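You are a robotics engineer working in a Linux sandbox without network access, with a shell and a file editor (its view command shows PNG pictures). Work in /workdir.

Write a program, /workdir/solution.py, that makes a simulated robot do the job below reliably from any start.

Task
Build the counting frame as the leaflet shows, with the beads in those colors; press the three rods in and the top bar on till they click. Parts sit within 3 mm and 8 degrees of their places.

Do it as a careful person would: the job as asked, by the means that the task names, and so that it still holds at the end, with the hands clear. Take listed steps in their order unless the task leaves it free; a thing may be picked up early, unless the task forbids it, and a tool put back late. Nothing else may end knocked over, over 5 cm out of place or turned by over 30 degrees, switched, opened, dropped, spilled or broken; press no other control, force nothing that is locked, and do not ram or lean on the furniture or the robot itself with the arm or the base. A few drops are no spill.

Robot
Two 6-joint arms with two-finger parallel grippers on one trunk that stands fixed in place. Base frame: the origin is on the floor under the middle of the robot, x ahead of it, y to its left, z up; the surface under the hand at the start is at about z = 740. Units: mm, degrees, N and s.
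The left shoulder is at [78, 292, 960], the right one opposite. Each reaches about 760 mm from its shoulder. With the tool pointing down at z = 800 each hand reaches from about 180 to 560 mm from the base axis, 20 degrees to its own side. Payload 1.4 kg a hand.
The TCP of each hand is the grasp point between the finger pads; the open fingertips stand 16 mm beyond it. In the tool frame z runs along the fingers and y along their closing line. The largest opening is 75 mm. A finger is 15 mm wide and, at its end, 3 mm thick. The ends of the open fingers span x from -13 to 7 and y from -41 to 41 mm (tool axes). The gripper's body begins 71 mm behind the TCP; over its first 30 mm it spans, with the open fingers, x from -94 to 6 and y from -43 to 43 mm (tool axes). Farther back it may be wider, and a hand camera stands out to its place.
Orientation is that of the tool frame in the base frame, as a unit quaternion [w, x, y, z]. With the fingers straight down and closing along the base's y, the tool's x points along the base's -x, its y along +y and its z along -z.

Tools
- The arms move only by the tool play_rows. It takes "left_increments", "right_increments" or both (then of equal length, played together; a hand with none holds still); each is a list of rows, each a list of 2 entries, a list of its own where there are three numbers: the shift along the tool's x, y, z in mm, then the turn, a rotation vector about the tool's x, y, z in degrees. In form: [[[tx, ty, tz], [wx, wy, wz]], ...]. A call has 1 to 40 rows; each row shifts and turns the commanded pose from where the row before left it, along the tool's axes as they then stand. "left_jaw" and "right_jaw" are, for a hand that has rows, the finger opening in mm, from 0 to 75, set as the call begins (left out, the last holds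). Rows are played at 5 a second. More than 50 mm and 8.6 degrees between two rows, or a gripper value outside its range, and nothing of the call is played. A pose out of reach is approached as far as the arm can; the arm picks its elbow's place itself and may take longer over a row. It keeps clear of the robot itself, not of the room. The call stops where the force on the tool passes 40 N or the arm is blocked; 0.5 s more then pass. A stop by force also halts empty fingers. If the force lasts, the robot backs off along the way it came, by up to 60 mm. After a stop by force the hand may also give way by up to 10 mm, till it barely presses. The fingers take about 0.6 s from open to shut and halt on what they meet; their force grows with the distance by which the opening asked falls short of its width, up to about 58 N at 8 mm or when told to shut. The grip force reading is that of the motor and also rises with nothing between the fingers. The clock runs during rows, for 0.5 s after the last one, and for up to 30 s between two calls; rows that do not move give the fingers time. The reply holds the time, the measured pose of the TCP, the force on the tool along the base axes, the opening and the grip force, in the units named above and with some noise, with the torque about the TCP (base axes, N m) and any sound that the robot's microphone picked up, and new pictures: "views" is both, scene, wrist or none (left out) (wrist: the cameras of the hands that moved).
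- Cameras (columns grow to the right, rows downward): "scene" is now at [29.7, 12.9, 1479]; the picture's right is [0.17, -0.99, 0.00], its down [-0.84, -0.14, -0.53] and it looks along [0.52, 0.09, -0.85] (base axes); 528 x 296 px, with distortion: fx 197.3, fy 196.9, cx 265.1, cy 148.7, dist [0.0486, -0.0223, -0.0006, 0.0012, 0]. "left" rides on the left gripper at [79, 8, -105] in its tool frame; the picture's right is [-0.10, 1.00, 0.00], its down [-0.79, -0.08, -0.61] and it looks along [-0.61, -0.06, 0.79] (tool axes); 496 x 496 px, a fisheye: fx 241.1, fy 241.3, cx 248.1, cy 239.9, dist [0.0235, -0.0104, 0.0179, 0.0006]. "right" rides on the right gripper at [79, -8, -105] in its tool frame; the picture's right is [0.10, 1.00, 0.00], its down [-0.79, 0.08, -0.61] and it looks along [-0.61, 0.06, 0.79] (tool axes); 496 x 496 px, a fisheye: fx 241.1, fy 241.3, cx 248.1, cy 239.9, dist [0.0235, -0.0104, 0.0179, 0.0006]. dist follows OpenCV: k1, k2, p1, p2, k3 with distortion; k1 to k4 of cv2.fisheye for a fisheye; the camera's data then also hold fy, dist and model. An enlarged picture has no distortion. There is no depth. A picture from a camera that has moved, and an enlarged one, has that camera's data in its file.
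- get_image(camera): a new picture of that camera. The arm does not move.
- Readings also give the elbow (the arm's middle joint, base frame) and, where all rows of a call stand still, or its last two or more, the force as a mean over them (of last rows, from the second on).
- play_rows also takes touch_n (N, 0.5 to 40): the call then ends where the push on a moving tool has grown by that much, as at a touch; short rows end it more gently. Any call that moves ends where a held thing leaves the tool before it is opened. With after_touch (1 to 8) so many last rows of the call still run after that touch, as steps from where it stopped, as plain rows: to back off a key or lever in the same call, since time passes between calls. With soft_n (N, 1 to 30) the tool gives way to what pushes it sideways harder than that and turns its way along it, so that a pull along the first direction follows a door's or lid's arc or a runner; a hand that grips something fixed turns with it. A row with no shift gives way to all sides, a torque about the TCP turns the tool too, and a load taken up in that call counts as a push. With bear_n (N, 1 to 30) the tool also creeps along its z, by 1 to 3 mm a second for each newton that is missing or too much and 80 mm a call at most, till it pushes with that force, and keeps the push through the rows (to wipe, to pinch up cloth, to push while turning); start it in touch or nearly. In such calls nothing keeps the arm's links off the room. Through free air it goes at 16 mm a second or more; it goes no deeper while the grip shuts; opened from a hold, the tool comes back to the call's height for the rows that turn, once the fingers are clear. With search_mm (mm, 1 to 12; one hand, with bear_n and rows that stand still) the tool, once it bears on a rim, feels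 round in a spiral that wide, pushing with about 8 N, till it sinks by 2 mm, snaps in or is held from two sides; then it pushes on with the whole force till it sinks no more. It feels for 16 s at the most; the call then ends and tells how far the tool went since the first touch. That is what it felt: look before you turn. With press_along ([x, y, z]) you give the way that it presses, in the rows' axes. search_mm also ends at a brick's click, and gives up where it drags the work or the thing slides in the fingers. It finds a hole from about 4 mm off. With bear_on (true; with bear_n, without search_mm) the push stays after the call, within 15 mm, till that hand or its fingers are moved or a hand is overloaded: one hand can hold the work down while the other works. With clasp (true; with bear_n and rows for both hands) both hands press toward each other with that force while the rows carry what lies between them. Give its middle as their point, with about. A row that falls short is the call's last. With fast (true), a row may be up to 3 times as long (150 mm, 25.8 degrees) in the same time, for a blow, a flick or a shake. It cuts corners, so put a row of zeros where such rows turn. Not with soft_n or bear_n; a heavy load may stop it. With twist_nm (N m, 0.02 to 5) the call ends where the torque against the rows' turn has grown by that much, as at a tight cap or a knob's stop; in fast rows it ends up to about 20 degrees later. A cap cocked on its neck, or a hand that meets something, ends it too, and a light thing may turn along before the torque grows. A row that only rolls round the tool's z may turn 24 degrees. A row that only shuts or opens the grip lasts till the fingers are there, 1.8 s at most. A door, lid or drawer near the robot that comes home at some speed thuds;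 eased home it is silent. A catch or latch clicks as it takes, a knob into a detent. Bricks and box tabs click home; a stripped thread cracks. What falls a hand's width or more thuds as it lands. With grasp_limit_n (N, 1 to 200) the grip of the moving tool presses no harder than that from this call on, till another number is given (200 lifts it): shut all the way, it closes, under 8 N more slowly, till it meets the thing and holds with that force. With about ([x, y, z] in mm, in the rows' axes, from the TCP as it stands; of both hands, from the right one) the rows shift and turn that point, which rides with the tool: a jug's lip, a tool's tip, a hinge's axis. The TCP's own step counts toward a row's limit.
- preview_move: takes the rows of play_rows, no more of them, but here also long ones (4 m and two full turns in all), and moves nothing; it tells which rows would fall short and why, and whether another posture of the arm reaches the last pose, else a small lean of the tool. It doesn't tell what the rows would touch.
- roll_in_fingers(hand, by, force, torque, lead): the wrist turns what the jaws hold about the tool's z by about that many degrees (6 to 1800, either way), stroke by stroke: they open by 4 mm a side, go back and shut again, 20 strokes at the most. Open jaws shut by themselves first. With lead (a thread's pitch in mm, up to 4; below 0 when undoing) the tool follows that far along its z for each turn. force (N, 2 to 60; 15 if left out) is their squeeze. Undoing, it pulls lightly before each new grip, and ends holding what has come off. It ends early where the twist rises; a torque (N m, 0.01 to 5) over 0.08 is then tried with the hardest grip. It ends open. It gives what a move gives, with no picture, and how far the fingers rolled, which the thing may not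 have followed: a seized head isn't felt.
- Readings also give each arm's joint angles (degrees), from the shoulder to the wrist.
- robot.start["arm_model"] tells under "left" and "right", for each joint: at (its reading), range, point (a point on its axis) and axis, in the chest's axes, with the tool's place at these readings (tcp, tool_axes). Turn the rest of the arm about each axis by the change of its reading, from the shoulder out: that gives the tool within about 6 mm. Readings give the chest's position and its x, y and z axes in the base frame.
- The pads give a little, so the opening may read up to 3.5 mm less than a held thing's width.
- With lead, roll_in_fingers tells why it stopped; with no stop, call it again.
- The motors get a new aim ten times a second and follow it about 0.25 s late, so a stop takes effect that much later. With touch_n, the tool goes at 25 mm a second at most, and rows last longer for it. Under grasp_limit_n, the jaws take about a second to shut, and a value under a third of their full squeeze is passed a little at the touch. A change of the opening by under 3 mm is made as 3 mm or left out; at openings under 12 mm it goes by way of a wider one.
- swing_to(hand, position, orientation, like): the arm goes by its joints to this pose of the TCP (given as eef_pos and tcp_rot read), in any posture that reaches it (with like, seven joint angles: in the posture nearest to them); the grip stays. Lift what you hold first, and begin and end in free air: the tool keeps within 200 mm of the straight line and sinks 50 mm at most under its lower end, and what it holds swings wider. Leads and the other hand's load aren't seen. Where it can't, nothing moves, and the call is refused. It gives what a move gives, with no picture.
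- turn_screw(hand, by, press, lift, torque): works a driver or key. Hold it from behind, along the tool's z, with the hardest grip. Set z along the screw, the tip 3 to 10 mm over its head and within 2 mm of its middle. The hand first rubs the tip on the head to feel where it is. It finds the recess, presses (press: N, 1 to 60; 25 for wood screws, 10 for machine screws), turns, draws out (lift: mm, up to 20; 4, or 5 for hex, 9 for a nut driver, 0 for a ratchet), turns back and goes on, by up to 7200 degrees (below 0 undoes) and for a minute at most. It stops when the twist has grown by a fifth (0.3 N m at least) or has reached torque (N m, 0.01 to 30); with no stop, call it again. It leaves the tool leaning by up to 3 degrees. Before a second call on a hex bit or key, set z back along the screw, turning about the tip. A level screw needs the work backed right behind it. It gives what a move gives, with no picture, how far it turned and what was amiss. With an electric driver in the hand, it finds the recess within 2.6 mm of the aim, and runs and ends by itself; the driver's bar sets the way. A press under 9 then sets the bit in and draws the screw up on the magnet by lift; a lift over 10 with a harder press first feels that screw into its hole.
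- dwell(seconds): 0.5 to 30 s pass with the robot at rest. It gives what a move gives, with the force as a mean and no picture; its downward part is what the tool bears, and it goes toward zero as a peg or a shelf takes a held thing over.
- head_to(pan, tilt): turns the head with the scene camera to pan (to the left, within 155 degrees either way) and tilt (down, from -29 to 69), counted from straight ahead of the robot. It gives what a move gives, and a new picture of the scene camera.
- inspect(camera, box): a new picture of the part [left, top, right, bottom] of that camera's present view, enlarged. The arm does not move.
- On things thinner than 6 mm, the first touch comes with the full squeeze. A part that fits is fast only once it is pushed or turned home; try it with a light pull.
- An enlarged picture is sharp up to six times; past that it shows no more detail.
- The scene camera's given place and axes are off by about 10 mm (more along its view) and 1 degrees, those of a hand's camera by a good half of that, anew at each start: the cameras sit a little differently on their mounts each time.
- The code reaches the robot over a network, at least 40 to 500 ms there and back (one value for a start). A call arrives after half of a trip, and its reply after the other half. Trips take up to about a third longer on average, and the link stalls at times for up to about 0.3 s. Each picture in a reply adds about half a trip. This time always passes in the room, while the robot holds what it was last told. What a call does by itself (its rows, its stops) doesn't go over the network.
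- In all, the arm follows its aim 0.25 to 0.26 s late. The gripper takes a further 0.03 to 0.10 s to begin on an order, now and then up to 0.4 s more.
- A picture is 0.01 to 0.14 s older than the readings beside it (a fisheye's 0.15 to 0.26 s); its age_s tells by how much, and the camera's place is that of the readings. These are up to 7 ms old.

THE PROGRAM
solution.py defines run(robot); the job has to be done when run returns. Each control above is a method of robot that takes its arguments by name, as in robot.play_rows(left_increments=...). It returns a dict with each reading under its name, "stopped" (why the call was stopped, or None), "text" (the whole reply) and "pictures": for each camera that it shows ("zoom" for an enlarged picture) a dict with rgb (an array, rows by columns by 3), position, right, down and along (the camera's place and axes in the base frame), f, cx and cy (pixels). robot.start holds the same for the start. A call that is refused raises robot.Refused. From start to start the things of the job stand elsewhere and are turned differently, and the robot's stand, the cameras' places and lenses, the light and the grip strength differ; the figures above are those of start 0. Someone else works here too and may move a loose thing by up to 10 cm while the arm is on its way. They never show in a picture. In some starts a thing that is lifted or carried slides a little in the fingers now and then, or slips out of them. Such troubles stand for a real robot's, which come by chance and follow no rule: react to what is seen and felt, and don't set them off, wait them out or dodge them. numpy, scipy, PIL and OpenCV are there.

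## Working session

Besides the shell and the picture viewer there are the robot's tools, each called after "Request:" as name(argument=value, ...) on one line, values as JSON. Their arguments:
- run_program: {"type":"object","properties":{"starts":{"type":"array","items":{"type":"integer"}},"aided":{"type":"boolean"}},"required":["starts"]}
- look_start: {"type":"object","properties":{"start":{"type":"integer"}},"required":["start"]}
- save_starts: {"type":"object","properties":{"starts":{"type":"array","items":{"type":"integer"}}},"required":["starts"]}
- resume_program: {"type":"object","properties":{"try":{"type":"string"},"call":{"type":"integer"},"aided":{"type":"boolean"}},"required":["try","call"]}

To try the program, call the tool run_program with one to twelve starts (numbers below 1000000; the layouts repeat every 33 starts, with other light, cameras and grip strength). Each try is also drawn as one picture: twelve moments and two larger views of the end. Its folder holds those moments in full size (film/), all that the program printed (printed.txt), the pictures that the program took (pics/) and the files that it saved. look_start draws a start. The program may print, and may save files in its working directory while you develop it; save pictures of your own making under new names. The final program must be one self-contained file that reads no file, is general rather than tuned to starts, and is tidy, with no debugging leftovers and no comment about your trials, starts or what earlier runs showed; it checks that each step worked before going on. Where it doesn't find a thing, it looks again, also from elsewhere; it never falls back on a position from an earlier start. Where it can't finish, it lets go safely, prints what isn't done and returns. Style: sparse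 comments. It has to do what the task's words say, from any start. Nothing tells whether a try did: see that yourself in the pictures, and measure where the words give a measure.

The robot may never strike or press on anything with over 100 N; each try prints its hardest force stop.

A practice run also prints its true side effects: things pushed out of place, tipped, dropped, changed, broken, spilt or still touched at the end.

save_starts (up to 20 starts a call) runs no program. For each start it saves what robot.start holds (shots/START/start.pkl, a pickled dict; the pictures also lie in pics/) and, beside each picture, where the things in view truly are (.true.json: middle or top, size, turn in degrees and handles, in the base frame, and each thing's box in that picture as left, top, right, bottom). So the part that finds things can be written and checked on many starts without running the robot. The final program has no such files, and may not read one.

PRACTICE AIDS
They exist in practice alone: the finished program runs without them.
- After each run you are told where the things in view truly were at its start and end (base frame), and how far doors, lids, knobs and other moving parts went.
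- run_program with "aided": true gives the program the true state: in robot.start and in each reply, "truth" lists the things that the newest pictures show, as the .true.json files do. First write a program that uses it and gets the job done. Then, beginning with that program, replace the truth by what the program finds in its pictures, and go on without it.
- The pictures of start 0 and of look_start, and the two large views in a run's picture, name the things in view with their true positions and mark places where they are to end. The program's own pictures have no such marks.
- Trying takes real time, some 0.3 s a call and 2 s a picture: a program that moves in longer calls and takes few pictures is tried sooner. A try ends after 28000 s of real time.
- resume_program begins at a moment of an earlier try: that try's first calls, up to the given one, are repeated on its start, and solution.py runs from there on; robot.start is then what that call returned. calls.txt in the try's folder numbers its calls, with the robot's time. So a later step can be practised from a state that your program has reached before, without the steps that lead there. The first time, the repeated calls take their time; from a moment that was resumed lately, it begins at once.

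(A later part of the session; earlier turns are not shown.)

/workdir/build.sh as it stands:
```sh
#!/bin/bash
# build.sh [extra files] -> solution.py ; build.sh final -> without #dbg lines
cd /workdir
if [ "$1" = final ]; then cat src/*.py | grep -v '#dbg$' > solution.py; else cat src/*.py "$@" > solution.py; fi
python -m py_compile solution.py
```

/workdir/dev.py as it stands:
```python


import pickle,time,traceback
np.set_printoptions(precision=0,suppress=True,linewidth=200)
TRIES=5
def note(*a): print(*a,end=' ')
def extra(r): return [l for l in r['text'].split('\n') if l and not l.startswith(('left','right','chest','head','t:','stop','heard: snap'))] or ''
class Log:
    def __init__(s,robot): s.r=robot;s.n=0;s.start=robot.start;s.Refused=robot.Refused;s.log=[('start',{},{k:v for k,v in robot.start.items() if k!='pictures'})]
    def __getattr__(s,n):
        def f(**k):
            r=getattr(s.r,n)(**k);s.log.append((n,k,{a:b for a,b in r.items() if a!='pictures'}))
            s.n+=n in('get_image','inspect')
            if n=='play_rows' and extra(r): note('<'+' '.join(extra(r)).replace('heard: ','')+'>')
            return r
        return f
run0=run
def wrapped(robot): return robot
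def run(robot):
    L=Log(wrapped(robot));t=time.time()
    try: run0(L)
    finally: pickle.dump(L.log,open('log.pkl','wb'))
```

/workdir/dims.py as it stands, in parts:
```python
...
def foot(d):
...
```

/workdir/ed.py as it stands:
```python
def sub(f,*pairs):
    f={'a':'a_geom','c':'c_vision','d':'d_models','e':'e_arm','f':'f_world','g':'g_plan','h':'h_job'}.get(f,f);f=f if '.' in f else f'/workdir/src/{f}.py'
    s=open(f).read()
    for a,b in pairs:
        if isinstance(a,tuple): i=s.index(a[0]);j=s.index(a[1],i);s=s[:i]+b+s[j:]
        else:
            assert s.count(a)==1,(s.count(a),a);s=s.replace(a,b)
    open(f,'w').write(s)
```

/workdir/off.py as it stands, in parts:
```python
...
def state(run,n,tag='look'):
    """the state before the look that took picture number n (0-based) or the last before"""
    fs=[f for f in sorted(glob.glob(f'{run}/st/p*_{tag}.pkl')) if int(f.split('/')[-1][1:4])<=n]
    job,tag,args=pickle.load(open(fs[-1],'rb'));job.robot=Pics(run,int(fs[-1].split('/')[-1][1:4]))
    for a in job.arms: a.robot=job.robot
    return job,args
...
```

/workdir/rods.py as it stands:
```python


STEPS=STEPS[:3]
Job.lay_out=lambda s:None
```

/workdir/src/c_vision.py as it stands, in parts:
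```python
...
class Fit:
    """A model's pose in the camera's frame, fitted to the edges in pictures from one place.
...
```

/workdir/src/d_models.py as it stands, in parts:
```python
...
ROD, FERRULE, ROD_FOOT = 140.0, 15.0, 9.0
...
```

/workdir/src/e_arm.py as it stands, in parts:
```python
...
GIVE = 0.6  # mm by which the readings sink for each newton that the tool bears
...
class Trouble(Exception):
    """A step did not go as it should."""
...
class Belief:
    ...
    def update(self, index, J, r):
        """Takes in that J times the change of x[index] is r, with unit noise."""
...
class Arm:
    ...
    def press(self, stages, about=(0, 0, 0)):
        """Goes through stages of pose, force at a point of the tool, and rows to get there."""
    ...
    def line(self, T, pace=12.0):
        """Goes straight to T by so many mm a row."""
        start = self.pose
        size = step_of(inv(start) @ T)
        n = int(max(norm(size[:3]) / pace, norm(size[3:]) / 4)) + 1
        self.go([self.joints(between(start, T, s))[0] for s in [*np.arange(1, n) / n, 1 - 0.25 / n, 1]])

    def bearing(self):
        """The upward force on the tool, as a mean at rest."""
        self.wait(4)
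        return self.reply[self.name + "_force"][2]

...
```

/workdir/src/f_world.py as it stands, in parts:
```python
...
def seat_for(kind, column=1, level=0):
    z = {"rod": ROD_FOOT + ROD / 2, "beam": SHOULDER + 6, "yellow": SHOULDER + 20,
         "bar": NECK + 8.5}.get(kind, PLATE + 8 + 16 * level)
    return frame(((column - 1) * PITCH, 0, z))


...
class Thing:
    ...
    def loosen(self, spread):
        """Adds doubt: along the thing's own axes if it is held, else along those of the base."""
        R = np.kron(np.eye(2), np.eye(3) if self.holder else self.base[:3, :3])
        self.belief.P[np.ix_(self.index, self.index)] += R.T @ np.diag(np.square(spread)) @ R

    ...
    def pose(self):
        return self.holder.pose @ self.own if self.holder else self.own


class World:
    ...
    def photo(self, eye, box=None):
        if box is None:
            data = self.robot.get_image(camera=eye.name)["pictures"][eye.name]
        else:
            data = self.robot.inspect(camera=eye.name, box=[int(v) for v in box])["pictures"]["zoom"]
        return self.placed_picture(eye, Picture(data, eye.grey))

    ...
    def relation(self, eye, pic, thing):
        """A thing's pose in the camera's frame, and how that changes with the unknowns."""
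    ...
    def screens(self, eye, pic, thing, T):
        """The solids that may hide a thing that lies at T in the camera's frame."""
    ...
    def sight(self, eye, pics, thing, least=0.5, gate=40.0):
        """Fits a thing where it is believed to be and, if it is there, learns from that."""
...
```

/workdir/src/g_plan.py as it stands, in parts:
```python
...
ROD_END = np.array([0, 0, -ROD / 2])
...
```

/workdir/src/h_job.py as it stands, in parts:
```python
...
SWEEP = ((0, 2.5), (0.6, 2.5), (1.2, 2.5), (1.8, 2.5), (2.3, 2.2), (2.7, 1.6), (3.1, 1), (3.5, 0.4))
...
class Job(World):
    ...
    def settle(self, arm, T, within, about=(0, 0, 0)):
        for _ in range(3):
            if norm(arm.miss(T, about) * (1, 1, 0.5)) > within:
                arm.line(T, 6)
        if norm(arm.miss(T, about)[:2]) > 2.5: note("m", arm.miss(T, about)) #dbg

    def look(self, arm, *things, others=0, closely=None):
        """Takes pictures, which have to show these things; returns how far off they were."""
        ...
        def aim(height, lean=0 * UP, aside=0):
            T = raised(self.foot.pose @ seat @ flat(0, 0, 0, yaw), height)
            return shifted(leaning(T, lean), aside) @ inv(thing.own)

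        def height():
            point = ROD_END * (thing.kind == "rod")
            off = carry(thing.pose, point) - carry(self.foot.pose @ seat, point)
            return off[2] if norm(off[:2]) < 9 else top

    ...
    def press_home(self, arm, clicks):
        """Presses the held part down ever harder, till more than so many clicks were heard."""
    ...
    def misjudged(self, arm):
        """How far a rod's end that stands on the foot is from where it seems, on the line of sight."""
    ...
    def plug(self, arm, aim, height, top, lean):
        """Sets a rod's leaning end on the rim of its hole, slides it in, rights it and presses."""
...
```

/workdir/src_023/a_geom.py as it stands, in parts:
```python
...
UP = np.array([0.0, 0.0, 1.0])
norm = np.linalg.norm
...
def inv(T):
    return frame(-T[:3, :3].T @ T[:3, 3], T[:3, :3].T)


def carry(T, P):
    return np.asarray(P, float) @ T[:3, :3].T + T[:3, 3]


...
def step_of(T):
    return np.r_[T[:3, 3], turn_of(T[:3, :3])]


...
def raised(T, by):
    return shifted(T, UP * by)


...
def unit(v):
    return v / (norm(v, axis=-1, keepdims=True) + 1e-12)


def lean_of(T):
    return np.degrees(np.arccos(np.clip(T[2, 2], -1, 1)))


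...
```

View /workdir/tmp/m.png

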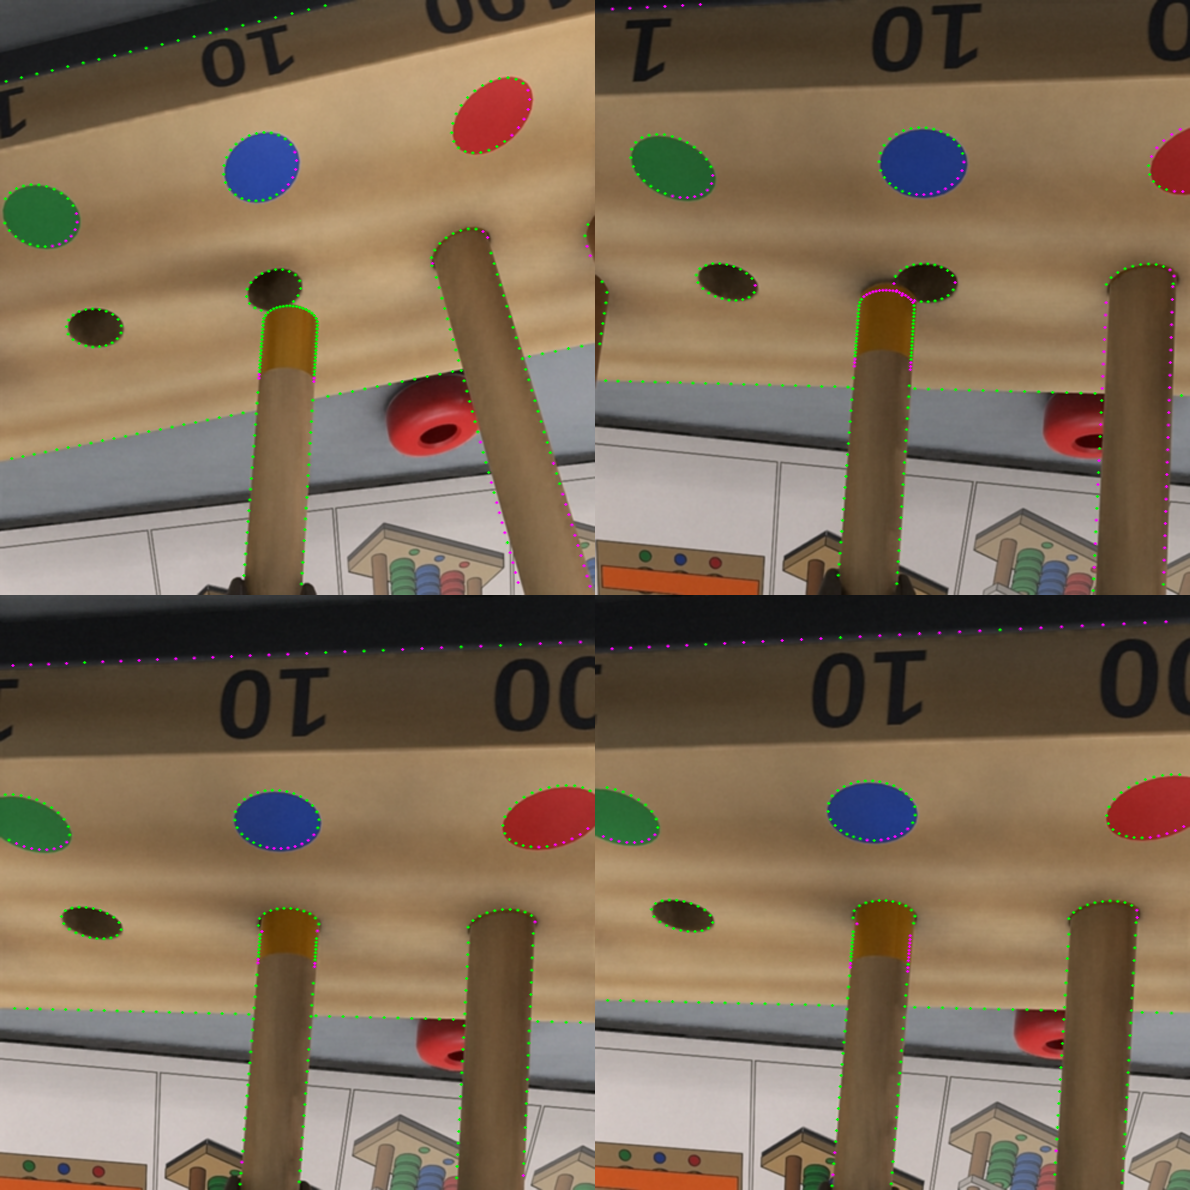

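```bash
cd /workdir && for s in 33 34 37 38 41 44 45 47 50 51; do echo $s; done | timeout 550 xargs -P2 -I{} sh -c 'OMP_NUM_THREADS=1 python rep.py runs/025_start{} >/dev/null 2>&1'
cat > an51.py <<'EOF'
exec(open('off.py').read())
def note(*a): pass
for run in sorted(glob.glob('runs/025_*')):
    fs=sorted(glob.glob(run+'/st/*_look.pkl'));prev=None
    for f in fs[:22]:
        job,(args,kw)=state(run,int(f.split('/')[-1][1:4]));arm=args[0]
        if not arm.held: prev=None;continue
        rod=arm.held
        if rod not in args or prev is not None: continue
        prev=1
        pics=[job.photo(arm),job.photo(arm,(0,0,1,1))]
        T=job.relation(arm,pics[0],rod)[0];out=[]
        for ps in (pics,pics[1:],pics[:1]):
            fit=Fit(ps,rod.model,T,np.diag(np.square([20,1,20,1.5,20,1])),job.screens(arm,pics[0],rod,T),5)
            for p in (ROD_END,(0,0,0)):
                a,b=carry(T,p),carry(fit.pose,p);out.append((b-a)@unit(a))
        e0=carry(rod.own,ROD_END);o0=rod.own;job.sight(arm,pics,rod,.4);d=(carry(rod.own,ROD_END)-e0)@o0[:3,:3]
        print(run[-2:],f[-12:-9],np.array(out),'end moved',d,'pitch %.1f'%step_of(inv(o0)@rod.own)[4],'q6 %.0f'%arm.q[5],'tilt %.0f'%np.degrees(np.arccos(-o0[2,2])), (o0[:3,:3].T@UP).round(1))
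EOF
OLD=025_start35 python an51.py
```

```text
33 016 [ 0.1 -1.8  0.  -1.8  3.  -1.2] end moved [0.9 0.4 0.6] pitch -0.8 q6 13 tilt 45 [ 0.7  0.  -0.7]
33 024 [ 0.7 -1.1  0.5 -1.4  2.4 -1.3] end moved [1.9 0.4 0.8] pitch -1.3 q6 35 tilt 45 [ 0.7  0.  -0.7]
33 030 [ 0.9 -0.2  0.8 -0.8  4.4  1.6] end moved [2.1 0.3 0.9] pitch -1.3 q6 3 tilt 45 [ 0.7  0.  -0.7]
34 016 [ 0.7 -2.   0.1 -2.1 -0.   0.3] end moved [1.9 0.4 1.1] pitch -1.6 q6 7 tilt 45 [ 0.7  0.  -0.7]
34 022 [ 1.5 -1.5  1.4 -2.   2.9 -0.6] end moved [1.7 0.4 0.6] pitch -1.4 q6 38 tilt 45 [ 0.7  0.  -0.7]
34 032 [ 2.3 -1.2  2.2 -1.1  4.4  1.5] end moved [1.  0.4 0. ] pitch -0.9 q6 15 tilt 45 [ 0.7  0.  -0.7]
35 016 [ 0.6 -1.3  0.1 -1.1  2.3  0.7] end moved [1.5 0.2 0.8] pitch -1.1 q6 5 tilt 45 [ 0.7  0.  -0.7]
35 024 [ 0.4 -1.4  0.2 -1.2  3.5  0.6] end moved [2.2 0.2 1.4] pitch -1.5 q6 36 tilt 45 [ 0.7  0.  -0.7]
37 016 [ 0.3 -1.3 -0.  -1.1  2.9  1.9] end moved [ 2.2 -0.3  1. ] pitch -1.5 q6 4 tilt 45 [ 0.7  0.  -0.7]
37 026 [ 1.2 -0.9  1.1 -0.6  2.7  0.8] end moved [ 2.5 -0.1  1. ] pitch -1.7 q6 25 tilt 45 [ 0.7  0.  -0.7]
37 032 [ 7.4 -1.8  5.1 -2.5  6.6  0.9] end moved [ 2.9 -0.1  0.3] pitch -2.1 q6 -2 tilt 55 [ 0.8  0.  -0.6]
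38 016 [ 1.8 -0.7  1.9 -0.2  2.8  0.8] end moved [2.4 0.4 1.1] pitch -1.7 q6 17 tilt 45 [ 0.7  0.  -0.7]
38 024 [ 2.2 -2.   1.6 -1.4  4.7 -0.2] end moved [2.6 0.3 1. ] pitch -1.9 q6 40 tilt 45 [ 0.7  0.  -0.7]
38 030 [ 2.2 -2.   1.8 -1.4  6.6  0.6] end moved [2.8 0.2 1.1] pitch -2.0 q6 8 tilt 45 [ 0.7  0.  -0.7]
41 024 [ 0.1 -1.   0.  -0.5  2.6  0.1] end moved [1.8 0.6 1.2] pitch -1.3 q6 14 tilt 45 [ 0.7  0.  -0.7]
41 034 [ 1.6 -1.1  1.6 -0.9  3.8  0. ] end moved [2.8 0.5 1.2] pitch -1.9 q6 37 tilt 45 [ 0.7  0.  -0.7]
41 040 [ 1.1 -1.   0.9 -1.1  5.5  1.4] end moved [2.4 0.4 1.2] pitch -1.7 q6 14 tilt 45 [ 0.7  0.  -0.7]
44 016 [-0.2 -3.  -0.1 -2.7  4.1 -0. ] end moved [1.1 0.2 0.6] pitch -0.9 q6 7 tilt 45 [ 0.7  0.  -0.7]
44 026 [ 1.6 -0.6  1.7 -0.4  5.6  2.5] end moved [2.4 0.3 0.8] pitch -1.6 q6 39 tilt 45 [ 0.7  0.  -0.7]
44 032 [ 1.3 -1.2  1.3 -1.6  4.2  1.4] end moved [2.4 0.2 0.9] pitch -1.6 q6 16 tilt 45 [ 0.7  0.  -0.7]
45 016 [ 1.  -3.3  0.4 -2.1  2.  -1. ] end moved [1.  0.8 0.7] pitch -0.9 q6 9 tilt 45 [ 0.7  0.  -0.7]
45 022 [ 2.  -1.9  1.5 -1.5  3.  -0.6] end moved [1.8 0.5 0.7] pitch -1.5 q6 41 tilt 45 [ 0.7  0.  -0.7]
45 028 [ 1.6 -1.7  1.1 -2.1  3.9 -2.7] end moved [1.7 0.4 0.6] pitch -1.5 q6 19 tilt 45 [ 0.7  0.  -0.7]
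47 016 [-1.6 -3.6 -1.4 -3.  -1.4 -2.2] end moved [-1.   0.3  0.1] pitch 0.3 q6 4 tilt 45 [ 0.7  0.  -0.7]
47 022 [ 0.3 -2.7  0.3 -2.8  1.8 -1.6] end moved [1.3 0.3 0.6] pitch -1.1 q6 35 tilt 45 [ 0.7  0.  -0.7]
47 028 [ 0.1 -2.3  0.2 -2.1  3.4 -1.3] end moved [1.8 0.3 0.9] pitch -1.4 q6 3 tilt 45 [ 0.7  0.  -0.7]
50 016 [ 1.6 -1.4  1.5 -1.3  5.9  1.5] end moved [2.5 0.5 1.1] pitch -1.7 q6 13 tilt 45 [ 0.7  0.  -0.7]
50 022 [ 1.5 -0.9  1.4 -0.6  5.6  0. ] end moved [3.1 0.5 1.6] pitch -2.1 q6 7 tilt 45 [ 0.7  0.  -0.7]
50 028 [ 2.1 -0.8  1.6 -1.   6.6  0.6] end moved [3.2 0.4 1.4] pitch -2.2 q6 30 tilt 45 [ 0.7  0.  -0.7]
51 018 [ 0.9 -0.7  0.7  0.1  0.6  1. ] end moved [2.3 0.6 1.2] pitch -1.6 q6 19 tilt 45 [ 0.7  0.  -0.7]
51 024 [ 1.1 -2.4  0.8 -2.   4.4  0.6] end moved [2.  0.4 0.8] pitch -1.6 q6 5 tilt 45 [ 0.7  0.  -0.7]
51 030 [ 0.4 -1.9  0.1 -1.9  3.1  1. ] end moved [1.6 0.6 1. ] pitch -1.2 q6 20 tilt 45 [ 0.7  0.  -0.7]
52 016 [ 2.3 -2.3  2.5 -0.9  4.8  2. ] end moved [1.9 0.4 0.6] pitch -1.4 q6 16 tilt 44 [ 0.7  0.  -0.7]
52 026 [ 3.4 -0.6  3.5 -0.7  6.7  0. ] end moved [3.1 0.3 0.8] pitch -2.1 q6 40 tilt 45 [ 0.7  0.  -0.7]
```

```bash
cd /workdir && cat > an52.py <<'EOF'
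exec(open('off.py').read())
def note(*a): pass
A=[]
for run in sorted(glob.glob('runs/025_*')):
    fs=sorted(glob.glob(run+'/st/*_look.pkl'));o0=None
    for f in fs[:22]:
        job,(args,kw)=state(run,int(f.split('/')[-1][1:4]));arm=args[0]
        if not arm.held: o0=None;continue
        rod=arm.held
        if o0 is None: o0=rod.own;n=0
        n+=1
        if rod in args or n>3: continue
        job.look(*args,**kw)
        seat=job.foot.pose@seat_for('rod',len(job.fitted))
        out=[]
        for o in (o0,rod.own):
            T=arm.pose@o;out+=list((carry(T,ROD_END)-carry(seat,ROD_END))@T[:3,:3])+[np.degrees(T[2,0])]
        A.append([len(job.fitted)]+out);print(run[-2:],np.array(A[-1]))
A=np.array(A)
for k in range(3): print(A[A[:,0]==k].mean(0),A[A[:,0]==k].std(0))
EOF
OLD=025_start35 python an52.py
```

```text
33 [ 0.  -0.1 -0.2 -0.7 -0.5  0.9  0.3 -0.   0.5]
33 [ 1.   0.5 -0.6 -0.9 -0.6  2.5 -0.2 -0.1  0.7]
33 [ 2.  -1.8  0.3 -1.2 -1.6  0.3  0.6 -0.3 -0.2]
34 [ 0.  -0.1  0.4 -1.7 -0.9  2.   0.9 -0.7  0.7]
34 [ 2.  -0.5  0.  -0.  -1.6  0.5  0.4 -0.  -0.7]
35 [ 0.  -2.  -0.2 -0.6 -1.4 -0.6 -0.   0.3 -0.3]
37 [ 1.   0.9 -0.1 -2.1 -0.7  3.2 -0.2 -1.1  0.9]
37 [ 2.  -3.7  0.6 -0.4 -2.3 -0.8  0.5 -0.1 -0.2]
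38 [ 0.  -1.4 -1.  -1.4 -1.5  1.5 -0.6 -0.1  0.6]
38 [ 1.  -0.5 -0.5 -1.1 -1.1  2.4 -0.1 -0.1  0.9]
38 [ 2.  -3.2  0.1 -1.2 -3.1 -0.4  0.3 -0.  -1. ]
41 [ 1.  -0.1 -1.  -2.2 -1.2  2.7 -0.5 -1.   0.7]
44 [ 1.   0.3  0.1 -0.9 -0.4  2.8  0.3 -0.1  1.2]
45 [ 0.  -1.5 -0.6 -1.  -1.7 -0.3  0.2 -0.2 -0.7]
45 [ 1.  -0.4 -0.7 -0.9 -1.   1.5 -0.2 -0.2  0.5]
45 [ 2.  -2.5  0.6 -0.9 -1.5 -0.7  1.  -0.3 -0. ]
47 [0.  2.  0.  0.3 0.5 1.2 0.3 0.4 0.3]
47 [ 1.   1.  -0.8 -1.  -0.3  2.3 -0.5 -0.5  0.8]
47 [ 2.  -0.5  0.  -1.2 -1.   1.3  0.3 -0.4  0.4]
50 [ 0.  -0.7 -0.9 -1.8 -1.4  1.9 -0.4 -0.8  0.4]
50 [ 1.  -0.5 -0.6 -2.4 -1.5  2.6 -0.1 -0.9  0.6]
50 [ 2.  -1.  -0.5 -2.5 -2.   2.2 -0.  -1.2  0.2]
51 [ 0.  -1.2 -0.7 -1.2 -1.1  1.3 -0.1  0.   0.6]
51 [ 1.  -0.5 -0.4 -1.2 -1.3  1.4 -0.  -0.5  0.3]
51 [ 2.  -1.2 -0.1 -0.8 -1.   0.4  0.5  0.2  0.3]
[ 0.  -0.6 -0.4 -1.  -1.   1.   0.1 -0.1  0.3] [0.  1.2 0.5 0.6 0.7 0.9 0.4 0.4 0.5]
[ 1.   0.1 -0.5 -1.4 -0.9  2.4 -0.2 -0.5  0.7] [0.  0.6 0.3 0.6 0.4 0.5 0.2 0.4 0.3]
[ 2.  -1.8  0.1 -1.  -1.7  0.4  0.5 -0.3 -0.2] [0.  1.2 0.3 0.7 0.7 1.  0.3 0.4 0.5]
```

```bash
cd /workdir && cat > tmp/e.py <<'EOF'
from ed import sub
sub('d',("ROD, FERRULE, ROD_FOOT = 140.0, 15.0, 9.0","ROD, FERRULE, ROD_FOOT = 138.0, 14.5, 9.3"),("44.0, 3.5, 26.0","44.0, 5.0, 26.0"))
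sub('h',(("    def misjudged(self","    def is_seated"),'''    def plug(self, arm, aim, height, top, lean):
        """Sets a rod's leaning end on the rim of its hole, slides it in, rights it and presses."""
        rod, lean, clicks, touched = arm.held, np.array(lean), arm.clicks, None
        way, hole = unit(lean), carry(inv(self.foot.pose) @ aim(top) @ rod.own, ROD_END)

        def look(*things):
            return self.look(arm, *things, self.foot, closely=carry(rod.pose, ROD_END + 10 * UP))

        for dither in (0, 0, 1.5, -1.5, 3, -3):
            side = dither * np.cross(UP, way)
            start = side - 5 * way
            for _ in range(3):
                arm.line(aim(top + 10, lean, start), 6)
                if look(rod) < 2:
                    break
            if touched is not None:
                rod.pin(ROD_END, touched, hole + UP * lean_of(inv(touched) @ rod.own) / 10, [2], 3)
            end = carry(rod.own, ROD_END)
            arm.line(aim(top + 4, lean, start), 3)
            self.settle(arm, aim(top + 4, lean, start), 1.2, end)
            idle = arm.bearing()
            arm.press([(aim(top, lean, start), 0 * UP, 3), (aim(top - 1, lean, start), -1.5 * UP, 2)], end)
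            for push, down in SWEEP:
                arm.press([(aim(top - 1, lean, side), push * way - down * UP, 3)], end)
                past = arm.miss(aim(top), end) @ way < -3 - push
                if past or push > 1.5 and arm.bearing() - idle < 3.3:
                    break
            note(f"s{push}:{-arm.miss(aim(top), end) @ way:.0f}:{arm.reply[arm.name + '_force'][2] - idle:.0f}") #dbg
            if not past:
                arm.press([(aim(top - 3), 1.5 * way - 3 * UP, 8), (aim(top - 6), -3 * UP, 3)], end)
            if height() < top - 3 and not past:
                arm.press([(aim(2), -3 * UP, 4)], end)
                sunk = top - height() - GIVE * (arm.bearing() - idle)
                note(f"k{sunk:.0f}") #dbg
                if sunk > 4:
                    look()
                    rod.loosen((0, 0, 0, 0.3, 3, 0))
                    rod.pin(ROD_END + 4 * UP, inv(arm.pose) @ self.foot.pose, hole, [0, 1], 8)
                    arm.press([(aim(2), -3 * UP, 4)], end)
                    if height() < top - 5 and self.press_home(arm, clicks):
                        return
            note(f"miss{height():.0f}") #dbg
            look()
            touched = inv(arm.pose) @ self.foot.pose
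            arm.line(raised(arm.pose, top + 12 - height()), 4)
            rod.loosen((0.5, 0, 1, 0.3, 2.5, 0))
        raise Trouble("a rod doesn't go into its hole")

'''),("ROCKING = ((1, 3), (0.9, 3), (0.9, -3), (0.8, -3), (0.7, 0))\n",""))
sub('f',("""    @property
    def own(self):""",'''    def pin(self, point, T, place, axes, most):
        """Learns that a point of it was at this place of a frame T, along these axes, if that is credible."""
        T = inv(T) @ self.own
        N, miss = T[axes, :3], (place - carry(T, point))[axes]
        note("pin" + ",".join(f"{v:.1f}" for v in miss)) #dbg
        if norm(miss) < most:
            self.belief.update(self.index, np.c_[N, np.radians(np.cross(point, N))] / 0.4, miss / 0.4)

    @property
    def own(self):'''))
EOF
PYTHONPATH=. python tmp/e.py && ./build.sh dev.py rods.py
```

```text
(no output)
```

Request:
run_program(starts=[34,35,37,41,44,52,11,5])

```text
start 34: the program ran to its end; ended at 212 s after 130 calls; force stops 0; side effects: none; picture: runs/026_start34/film.png
truly, at the start (base frame, mm): counting frame foot middle [549.0, -64.0, 816.0], turned -91.0 degrees; red bead middle [313.0, 295.0, 748.0], turned -95.0 degrees; red bead middle [272.0, 139.0, 748.0], turned -107.0 degrees; red bead middle [642.0, -130.0, 748.0], turned 20.0 degrees; red bead middle [616.0, 120.0, 748.0], turned 151.0 degrees; blue bead middle [322.0, 201.0, 748.0], turned -139.0 degrees; blue bead middle [534.0, -345.0, 748.0], turned 87.0 degrees; blue bead middle [474.0, 87.0, 748.0], turned -59.0 degrees; blue bead middle [288.0, 37.0, 748.0], turned 82.0 degrees; green bead middle [454.0, -245.0, 748.0], turned -11.0 degrees; green bead middle [287.0, -279.0, 748.0], turned 75.0 degrees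; green bead middle [692.0, -344.0, 748.0], turned 81.0 degrees; green bead middle [282.0, -47.0, 748.0], turned -147.0 degrees; yellow bead middle [636.0, -10.0, 748.0], turned 38.0 degrees; yellow bead middle [546.0, 129.0, 748.0], turned -54.0 degrees; yellow bead middle [391.0, 101.0, 748.0], turned 129.0 degrees
truly, at the end (base frame, mm): counting frame foot middle [549.0, -64.0, 816.0], turned -91.0 degrees; red bead middle [313.0, 295.0, 748.0], turned -95.0 degrees; red bead middle [272.0, 139.0, 748.0], turned -107.0 degrees; red bead middle [642.0, -130.0, 748.0], turned 20.0 degrees; red bead middle [616.0, 120.0, 748.0], turned 151.0 degrees; blue bead middle [322.0, 201.0, 748.0], turned -139.0 degrees; blue bead middle [534.0, -345.0, 748.0], turned 87.0 degrees; blue bead middle [474.0, 87.0, 748.0], turned -59.0 degrees; blue bead middle [288.0, 37.0, 748.0], turned 82.0 degrees; green bead middle [454.0, -245.0, 748.0], turned -11.0 degrees; green bead middle [287.0, -279.0, 748.0], turned 75.0 degrees; green bead middle [692.0, -344.0, 748.0], turned 81.0 degrees; green bead middle [282.0, -47.0, 748.0], turned -147.0 degrees; yellow bead middle [636.0, -10.0, 748.0], turned 38.0 degrees; yellow bead middle [546.0, 129.0, 748.0], turned -54.0 degrees; yellow bead middle [391.0, 101.0, 748.0], turned 129.0 degrees
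|0 s1.8:0:1 k12 pin0.5,-0.8 F18 |1 s2.3:1:3 k11 pin-0.1,-1.7 F22 |2 s1.8:-0:-1 k12 pin0.4,-1.0 F14 The counting frame is built.

start 35: the program ran to its end; ended at 195 s after 130 calls; force stops 0; side effects: none; picture: runs/026_start35/film.png
truly, at the start (base frame, mm): counting frame foot middle [468.0, -60.0, 816.0], turned -87.0 degrees; red bead middle [436.0, 86.0, 748.0], turned 173.0 degrees; red bead middle [560.0, -2.0, 748.0], turned 86.0 degrees; red bead middle [277.0, -305.0, 748.0], turned 111.0 degrees; red bead middle [286.0, 121.0, 748.0], turned 89.0 degrees; blue bead middle [505.0, 141.0, 748.0], turned -24.0 degrees; blue bead middle [369.0, -212.0, 748.0], turned -29.0 degrees; blue bead middle [254.0, 206.0, 748.0], turned -27.0 degrees; blue bead middle [636.0, 282.0, 748.0], turned 57.0 degrees; green bead middle [241.0, -37.0, 748.0], turned -3.0 degrees; green bead middle [442.0, -221.0, 748.0], turned -75.0 degrees; green bead middle [457.0, -345.0, 748.0], turned 49.0 degrees; green bead middle [286.0, 298.0, 748.0], turned -124.0 degrees; yellow bead middle [461.0, -281.0, 748.0], turned 125.0 degrees; yellow bead middle [244.0, 47.0, 748.0], turned 112.0 degrees; yellow bead middle [479.0, 230.0, 748.0], turned -65.0 degrees
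truly, at the end (base frame, mm): counting frame foot middle [468.0, -60.0, 816.0], turned -87.0 degrees; red bead middle [436.0, 86.0, 748.0], turned 173.0 degrees; red bead middle [560.0, -2.0, 748.0], turned 86.0 degrees; red bead middle [277.0, -305.0, 748.0], turned 111.0 degrees; red bead middle [286.0, 121.0, 748.0], turned 89.0 degrees; blue bead middle [505.0, 141.0, 748.0], turned -24.0 degrees; blue bead middle [369.0, -212.0, 748.0], turned -29.0 degrees; blue bead middle [254.0, 206.0, 748.0], turned -27.0 degrees; blue bead middle [636.0, 282.0, 748.0], turned 57.0 degrees; green bead middle [241.0, -37.0, 748.0], turned -3.0 degrees; green bead middle [442.0, -221.0, 748.0], turned -75.0 degrees; green bead middle [457.0, -345.0, 748.0], turned 49.0 degrees; green bead middle [286.0, 298.0, 748.0], turned -124.0 degrees; yellow bead middle [461.0, -281.0, 748.0], turned 125.0 degrees; yellow bead middle [244.0, 47.0, 748.0], turned 112.0 degrees; yellow bead middle [479.0, 230.0, 748.0], turned -65.0 degrees
|0 s1.8:1:0 k12 pin-0.0,0.1 F10 |1 s2.7:1:3 k11 pin-0.1,-0.9 F14 |2 s2.3:1:3 k9 pin-0.0,0.1 F6 The counting frame is built.

start 37: the program ran to its end; ended at 202 s after 133 calls; force stops 0; side effects: none; picture: runs/026_start37/film.png
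truly, at the start (base frame, mm): counting frame foot middle [550.0, -205.0, 816.0], turned -94.0 degrees; red bead middle [631.0, 33.0, 748.0], turned 135.0 degrees; red bead middle [330.0, -69.0, 748.0], turned 103.0 degrees; red bead middle [361.0, -417.0, 748.0], turned 10.0 degrees; red bead middle [686.0, -250.0, 748.0], turned 94.0 degrees; blue bead middle [631.0, -57.0, 748.0], turned 163.0 degrees; blue bead middle [429.0, -387.0, 748.0], turned 143.0 degrees; blue bead middle [690.0, -140.0, 748.0], turned 129.0 degrees; blue bead middle [436.0, -8.0, 748.0], turned 177.0 degrees; green bead middle [342.0, -241.0, 748.0], turned -145.0 degrees; green bead middle [492.0, -390.0, 748.0], turned -67.0 degrees; green bead middle [487.0, -483.0, 748.0], turned -40.0 degrees; green bead middle [342.0, -311.0, 748.0], turned 92.0 degrees; yellow bead middle [693.0, -317.0, 748.0], turned 153.0 degrees; yellow bead middle [461.0, 65.0, 748.0], turned 1.0 degrees; yellow bead middle [334.0, -132.0, 748.0], turned -77.0 degrees
truly, at the end (base frame, mm): counting frame foot middle [550.0, -205.0, 816.0], turned -94.0 degrees; red bead middle [631.0, 33.0, 748.0], turned 135.0 degrees; red bead middle [330.0, -69.0, 748.0], turned 103.0 degrees; red bead middle [361.0, -417.0, 748.0], turned 10.0 degrees; red bead middle [686.0, -250.0, 748.0], turned 94.0 degrees; blue bead middle [631.0, -57.0, 748.0], turned 163.0 degrees; blue bead middle [429.0, -387.0, 748.0], turned 143.0 degrees; blue bead middle [690.0, -140.0, 748.0], turned 129.0 degrees; blue bead middle [436.0, -8.0, 748.0], turned 177.0 degrees; green bead middle [342.0, -241.0, 748.0], turned -145.0 degrees; green bead middle [492.0, -390.0, 748.0], turned -67.0 degrees; green bead middle [487.0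, -483.0, 748.0], turned -40.0 degrees; green bead middle [342.0, -311.0, 748.0], turned 92.0 degrees; yellow bead middle [693.0, -317.0, 748.0], turned 153.0 degrees; yellow bead middle [461.0, 65.0, 748.0], turned 1.0 degrees; yellow bead middle [334.0, -132.0, 748.0], turned -77.0 degrees
|0 s2.7:1:3 k10 pin0.1,-0.7 F14 |1 s1.8:1:2 k12 pin-0.1,-1.5 F18 |2 s1.8:2:0 k10 pin0.3,2.1 F14 The counting frame is built.

start 41: the program ran to its end; ended at 241 s after 155 calls; force stops 0; side effects: none; picture: runs/026_start41/film.png
truly, at the start (base frame, mm): counting frame foot middle [570.0, -100.0, 816.0], turned -90.0 degrees; red bead middle [650.0, 147.0, 748.0], turned 50.0 degrees; red bead middle [429.0, 99.0, 748.0], turned 101.0 degrees; red bead middle [534.0, -320.0, 748.0], turned -49.0 degrees; red bead middle [492.0, 176.0, 748.0], turned -67.0 degrees; blue bead middle [554.0, 142.0, 748.0], turned -139.0 degrees; blue bead middle [341.0, -164.0, 748.0], turned -80.0 degrees; blue bead middle [350.0, 141.0, 748.0], turned 67.0 degrees; blue bead middle [540.0, 38.0, 748.0], turned 179.0 degrees; green bead middle [552.0, -383.0, 748.0], turned -91.0 degrees; green bead middle [745.0, -302.0, 748.0], turned -19.0 degrees; green bead middle [470.0, -310.0, 748.0], turned -56.0 degrees; green bead middle [555.0, -245.0, 748.0], turned 110.0 degrees; yellow bead middle [339.0, -35.0, 748.0], turned -61.0 degrees; yellow bead middle [656.0, -44.0, 748.0], turned -41.0 degrees; yellow bead middle [609.0, 79.0, 748.0], turned 110.0 degrees
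truly, at the end (base frame, mm): counting frame foot middle [557.0, -105.0, 816.0], turned -94.0 degrees; red bead middle [650.0, 147.0, 748.0], turned 50.0 degrees; red bead middle [429.0, 99.0, 748.0], turned 101.0 degrees; red bead middle [534.0, -320.0, 748.0], turned -49.0 degrees; red bead middle [492.0, 176.0, 748.0], turned -67.0 degrees; blue bead middle [554.0, 142.0, 748.0], turned -139.0 degrees; blue bead middle [341.0, -164.0, 748.0], turned -80.0 degrees; blue bead middle [350.0, 141.0, 748.0], turned 67.0 degrees; blue bead middle [540.0, 38.0, 748.0], turned 179.0 degrees; green bead middle [552.0, -383.0, 748.0], turned -91.0 degrees; green bead middle [745.0, -302.0, 748.0], turned -19.0 degrees; green bead middle [470.0, -310.0, 748.0], turned -56.0 degrees; green bead middle [555.0, -245.0, 748.0], turned 110.0 degrees; yellow bead middle [339.0, -35.0, 748.0], turned -61.0 degrees; yellow bead middle [656.0, -44.0, 748.0], turned -41.0 degrees; yellow bead middle [609.0, 79.0, 748.0], turned 110.0 degrees
|0 haul -25 [-20.   0.] [ 558. -102.] -97 [-0.  4.  2.] [ 556. -106.] -94 s2.7:3:3 k11 pin-0.6,-1.2 F18 |1 s2.3:2:3 k12 pin-0.7,-1.5 F10 |2 s1.8:-0:1 k10 pin-0.4,-0.9 F14 The counting frame is built.

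start 44: the program ran to its end; ended at 220 s after 129 calls; force stops 0; side effects: none; picture: runs/026_start44/film.png
truly, at the start (base frame, mm): counting frame foot middle [512.0, -64.0, 816.0], turned -92.0 degrees; red bead middle [504.0, 101.0, 748.0], turned 172.0 degrees; red bead middle [613.0, 195.0, 748.0], turned -69.0 degrees; red bead middle [343.0, -362.0, 748.0], turned 78.0 degrees; red bead middle [363.0, 5.0, 748.0], turned 19.0 degrees; blue bead middle [375.0, 189.0, 748.0], turned 59.0 degrees; blue bead middle [405.0, -371.0, 748.0], turned 38.0 degrees; blue bead middle [312.0, 152.0, 748.0], turned 141.0 degrees; blue bead middle [360.0, -147.0, 748.0], turned -119.0 degrees; green bead middle [492.0, -308.0, 748.0], turned -177.0 degrees; green bead middle [304.0, -276.0, 748.0], turned -16.0 degrees; green bead middle [632.0, -232.0, 748.0], turned 104.0 degrees; green bead middle [610.0, 32.0, 748.0], turned -103.0 degrees; yellow bead middle [599.0, -99.0, 748.0], turned -72.0 degrees; yellow bead middle [294.0, 221.0, 748.0], turned 166.0 degrees; yellow bead middle [381.0, 70.0, 748.0], turned -64.0 degrees
truly, at the end (base frame, mm): counting frame foot middle [512.0, -64.0, 816.0], turned -92.0 degrees; red bead middle [504.0, 101.0, 748.0], turned 172.0 degrees; red bead middle [613.0, 195.0, 748.0], turned -69.0 degrees; red bead middle [343.0, -362.0, 748.0], turned 78.0 degrees; red bead middle [363.0, 5.0, 748.0], turned 19.0 degrees; blue bead middle [375.0, 189.0, 748.0], turned 59.0 degrees; blue bead middle [405.0, -371.0, 748.0], turned 38.0 degrees; blue bead middle [312.0, 152.0, 748.0], turned 141.0 degrees; blue bead middle [360.0, -147.0, 748.0], turned -119.0 degrees; green bead middle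 [492.0, -308.0, 748.0], turned -177.0 degrees; green bead middle [304.0, -276.0, 748.0], turned -16.0 degrees; green bead middle [632.0, -232.0, 748.0], turned 104.0 degrees; green bead middle [610.0, 32.0, 748.0], turned -103.0 degrees; yellow bead middle [599.0, -99.0, 748.0], turned -72.0 degrees; yellow bead middle [294.0, 221.0, 748.0], turned 166.0 degrees; yellow bead middle [381.0, 70.0, 748.0], turned -64.0 degrees
|0 s1.8:1:2 k12 pin0.3,-0.2 F14 |1 s1.8:1:3 k12 pin-0.0,-1.0 F18 |2 s1.8:1:3 k11 pin0.2,-0.3 F14 The counting frame is built.

start 52: the program ran to its end; ended at 227 s after 125 calls; force stops 0; side effects: none; picture: runs/026_start52/film.png
truly, at the start (base frame, mm): counting frame foot middle [456.0, -145.0, 816.0], turned -94.0 degrees; red bead middle [549.0, -227.0, 748.0], turned 16.0 degrees; red bead middle [250.0, 181.0, 748.0], turned -45.0 degrees; red bead middle [600.0, -383.0, 748.0], turned -166.0 degrees; red bead middle [398.0, -2.0, 748.0], turned -128.0 degrees; blue bead middle [314.0, 56.0, 748.0], turned 31.0 degrees; blue bead middle [248.0, -294.0, 748.0], turned 163.0 degrees; blue bead middle [398.0, 127.0, 748.0], turned -75.0 degrees; blue bead middle [509.0, 75.0, 748.0], turned -22.0 degrees; green bead middle [323.0, -309.0, 748.0], turned -10.0 degrees; green bead middle [253.0, -370.0, 748.0], turned -79.0 degrees; green bead middle [238.0, -204.0, 748.0], turned -100.0 degrees; green bead middle [249.0, -76.0, 748.0], turned -163.0 degrees; yellow bead middle [411.0, -357.0, 748.0], turned -7.0 degrees; yellow bead middle [619.0, 111.0, 748.0], turned 6.0 degrees; yellow bead middle [573.0, -118.0, 748.0], turned -41.0 degrees
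truly, at the end (base frame, mm): counting frame foot middle [456.0, -145.0, 816.0], turned -94.0 degrees; red bead middle [549.0, -227.0, 748.0], turned 16.0 degrees; red bead middle [250.0, 181.0, 748.0], turned -45.0 degrees; red bead middle [600.0, -383.0, 748.0], turned -166.0 degrees; red bead middle [398.0, -2.0, 748.0], turned -128.0 degrees; blue bead middle [314.0, 56.0, 748.0], turned 31.0 degrees; blue bead middle [248.0, -294.0, 748.0], turned 163.0 degrees; blue bead middle [398.0, 127.0, 748.0], turned -75.0 degrees; blue bead middle [509.0, 75.0, 748.0], turned -22.0 degrees; green bead middle [323.0, -309.0, 748.0], turned -10.0 degrees; green bead middle [253.0, -370.0, 748.0], turned -79.0 degrees; green bead middle [238.0, -204.0, 748.0], turned -100.0 degrees; green bead middle [249.0, -76.0, 748.0], turned -163.0 degrees; yellow bead middle [411.0, -357.0, 748.0], turned -7.0 degrees; yellow bead middle [619.0, 111.0, 748.0], turned 6.0 degrees; yellow bead middle [573.0, -118.0, 748.0], turned -41.0 degrees
|0 s1.8:1:1 k12 pin-0.6,0.1 F14 |1 s1.8:1:1 k12 pin-0.7,-1.5 F18 |2 s1.8:0:1 k11 pin-0.2,0.8 F14 The counting frame is built.

start 11: the program ran to its end; ended at 217 s after 131 calls; force stops 0; side effects: none; picture: runs/026_start11/film.png
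truly, at the start (base frame, mm): counting frame foot middle [512.0, -64.0, 816.0], turned -92.0 degrees; red bead middle [503.0, 101.0, 748.0], turned 172.0 degrees; red bead middle [612.0, 195.0, 748.0], turned -69.0 degrees; red bead middle [343.0, -362.0, 748.0], turned 78.0 degrees; red bead middle [363.0, 5.0, 748.0], turned 19.0 degrees; blue bead middle [375.0, 189.0, 748.0], turned 59.0 degrees; blue bead middle [405.0, -371.0, 748.0], turned 39.0 degrees; blue bead middle [312.0, 152.0, 748.0], turned 141.0 degrees; blue bead middle [360.0, -147.0, 748.0], turned -119.0 degrees; green bead middle [493.0, -308.0, 748.0], turned -177.0 degrees; green bead middle [304.0, -276.0, 748.0], turned -16.0 degrees; green bead middle [632.0, -232.0, 748.0], turned 104.0 degrees; green bead middle [610.0, 32.0, 748.0], turned -103.0 degrees; yellow bead middle [599.0, -99.0, 748.0], turned -72.0 degrees; yellow bead middle [294.0, 221.0, 748.0], turned 166.0 degrees; yellow bead middle [381.0, 70.0, 748.0], turned -64.0 degrees
truly, at the end (base frame, mm): counting frame foot middle [512.0, -64.0, 816.0], turned -92.0 degrees; red bead middle [503.0, 101.0, 748.0], turned 172.0 degrees; red bead middle [612.0, 195.0, 748.0], turned -69.0 degrees; red bead middle [343.0, -362.0, 748.0], turned 78.0 degrees; red bead middle [363.0, 5.0, 748.0], turned 19.0 degrees; blue bead middle [375.0, 189.0, 748.0], turned 59.0 degrees; blue bead middle [405.0, -371.0, 748.0], turned 39.0 degrees; blue bead middle [312.0, 152.0, 748.0], turned 141.0 degrees; blue bead middle [360.0, -147.0, 748.0], turned -119.0 degrees; green bead middle [493.0, -308.0, 748.0], turned -177.0 degrees; green bead middle [304.0, -276.0, 748.0], turned -16.0 degrees; green bead middle [632.0, -232.0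, 748.0], turned 104.0 degrees; green bead middle [610.0, 32.0, 748.0], turned -103.0 degrees; yellow bead middle [599.0, -99.0, 748.0], turned -72.0 degrees; yellow bead middle [294.0, 221.0, 748.0], turned 166.0 degrees; yellow bead middle [381.0, 70.0, 748.0], turned -64.0 degrees
missing ['green'] search 612 27 |0 s1.8:1:2 k12 pin-0.2,0.5 F14 |1 s1.8:0:2 k12 pin-0.2,-1.2 F18 |2 s1.8:0:0 k12 pin0.2,0.5 F14 The counting frame is built.

start 5: the program ran to its end; ended at 219 s after 140 calls; force stops 0; side effects: none; picture: runs/026_start5/film.png
truly, at the start (base frame, mm): counting frame foot middle [545.0, -24.0, 816.0], turned -84.0 degrees; red bead middle [537.0, 150.0, 748.0], turned 151.0 degrees; red bead middle [548.0, -181.0, 748.0], turned 65.0 degrees; red bead middle [347.0, -95.0, 748.0], turned 97.0 degrees; red bead middle [344.0, 7.0, 748.0], turned 91.0 degrees; blue bead middle [507.0, 216.0, 748.0], turned -81.0 degrees; blue bead middle [450.0, -15.0, 748.0], turned 153.0 degrees; blue bead middle [424.0, 217.0, 748.0], turned -170.0 degrees; blue bead middle [624.0, 245.0, 748.0], turned 89.0 degrees; green bead middle [359.0, -230.0, 748.0], turned -111.0 degrees; green bead middle [468.0, -184.0, 748.0], turned -106.0 degrees; green bead middle [455.0, -116.0, 748.0], turned -8.0 degrees; green bead middle [407.0, 278.0, 748.0], turned -22.0 degrees; yellow bead middle [352.0, -147.0, 748.0], turned 95.0 degrees; yellow bead middle [335.0, 104.0, 748.0], turned 5.0 degrees; yellow bead middle [453.0, 132.0, 748.0], turned 147.0 degrees
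truly, at the end (base frame, mm): counting frame foot middle [545.0, -24.0, 816.0], turned -85.0 degrees; red bead middle [537.0, 150.0, 748.0], turned 151.0 degrees; red bead middle [548.0, -181.0, 748.0], turned 65.0 degrees; red bead middle [347.0, -95.0, 748.0], turned 97.0 degrees; red bead middle [344.0, 7.0, 748.0], turned 91.0 degrees; blue bead middle [507.0, 216.0, 748.0], turned -81.0 degrees; blue bead middle [450.0, -15.0, 748.0], turned 153.0 degrees; blue bead middle [424.0, 217.0, 748.0], turned -170.0 degrees; blue bead middle [624.0, 245.0, 748.0], turned 89.0 degrees; green bead middle [359.0, -230.0, 748.0], turned -111.0 degrees; green bead middle [468.0, -184.0, 748.0], turned -106.0 degrees; green bead middle [455.0, -116.0, 748.0], turned -8.0 degrees; green bead middle [407.0, 278.0, 748.0], turned -22.0 degrees; yellow bead middle [352.0, -147.0, 748.0], turned 95.0 degrees; yellow bead middle [335.0, 104.0, 748.0], turned 5.0 degrees; yellow bead middle [453.0, 132.0, 748.0], turned 147.0 degrees
|0 s1.8:1:1 k12 pin0.3,0.1 F14 |1 s3.5:3:4 k11 pin-0.5,-2.5 F18 |2 s1.8:2:0 k12 pin-0.4,0.6 F14 The counting frame is built.
```

```bash
cd /workdir && ./build.sh dev.py
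```

```text
(no output)
```

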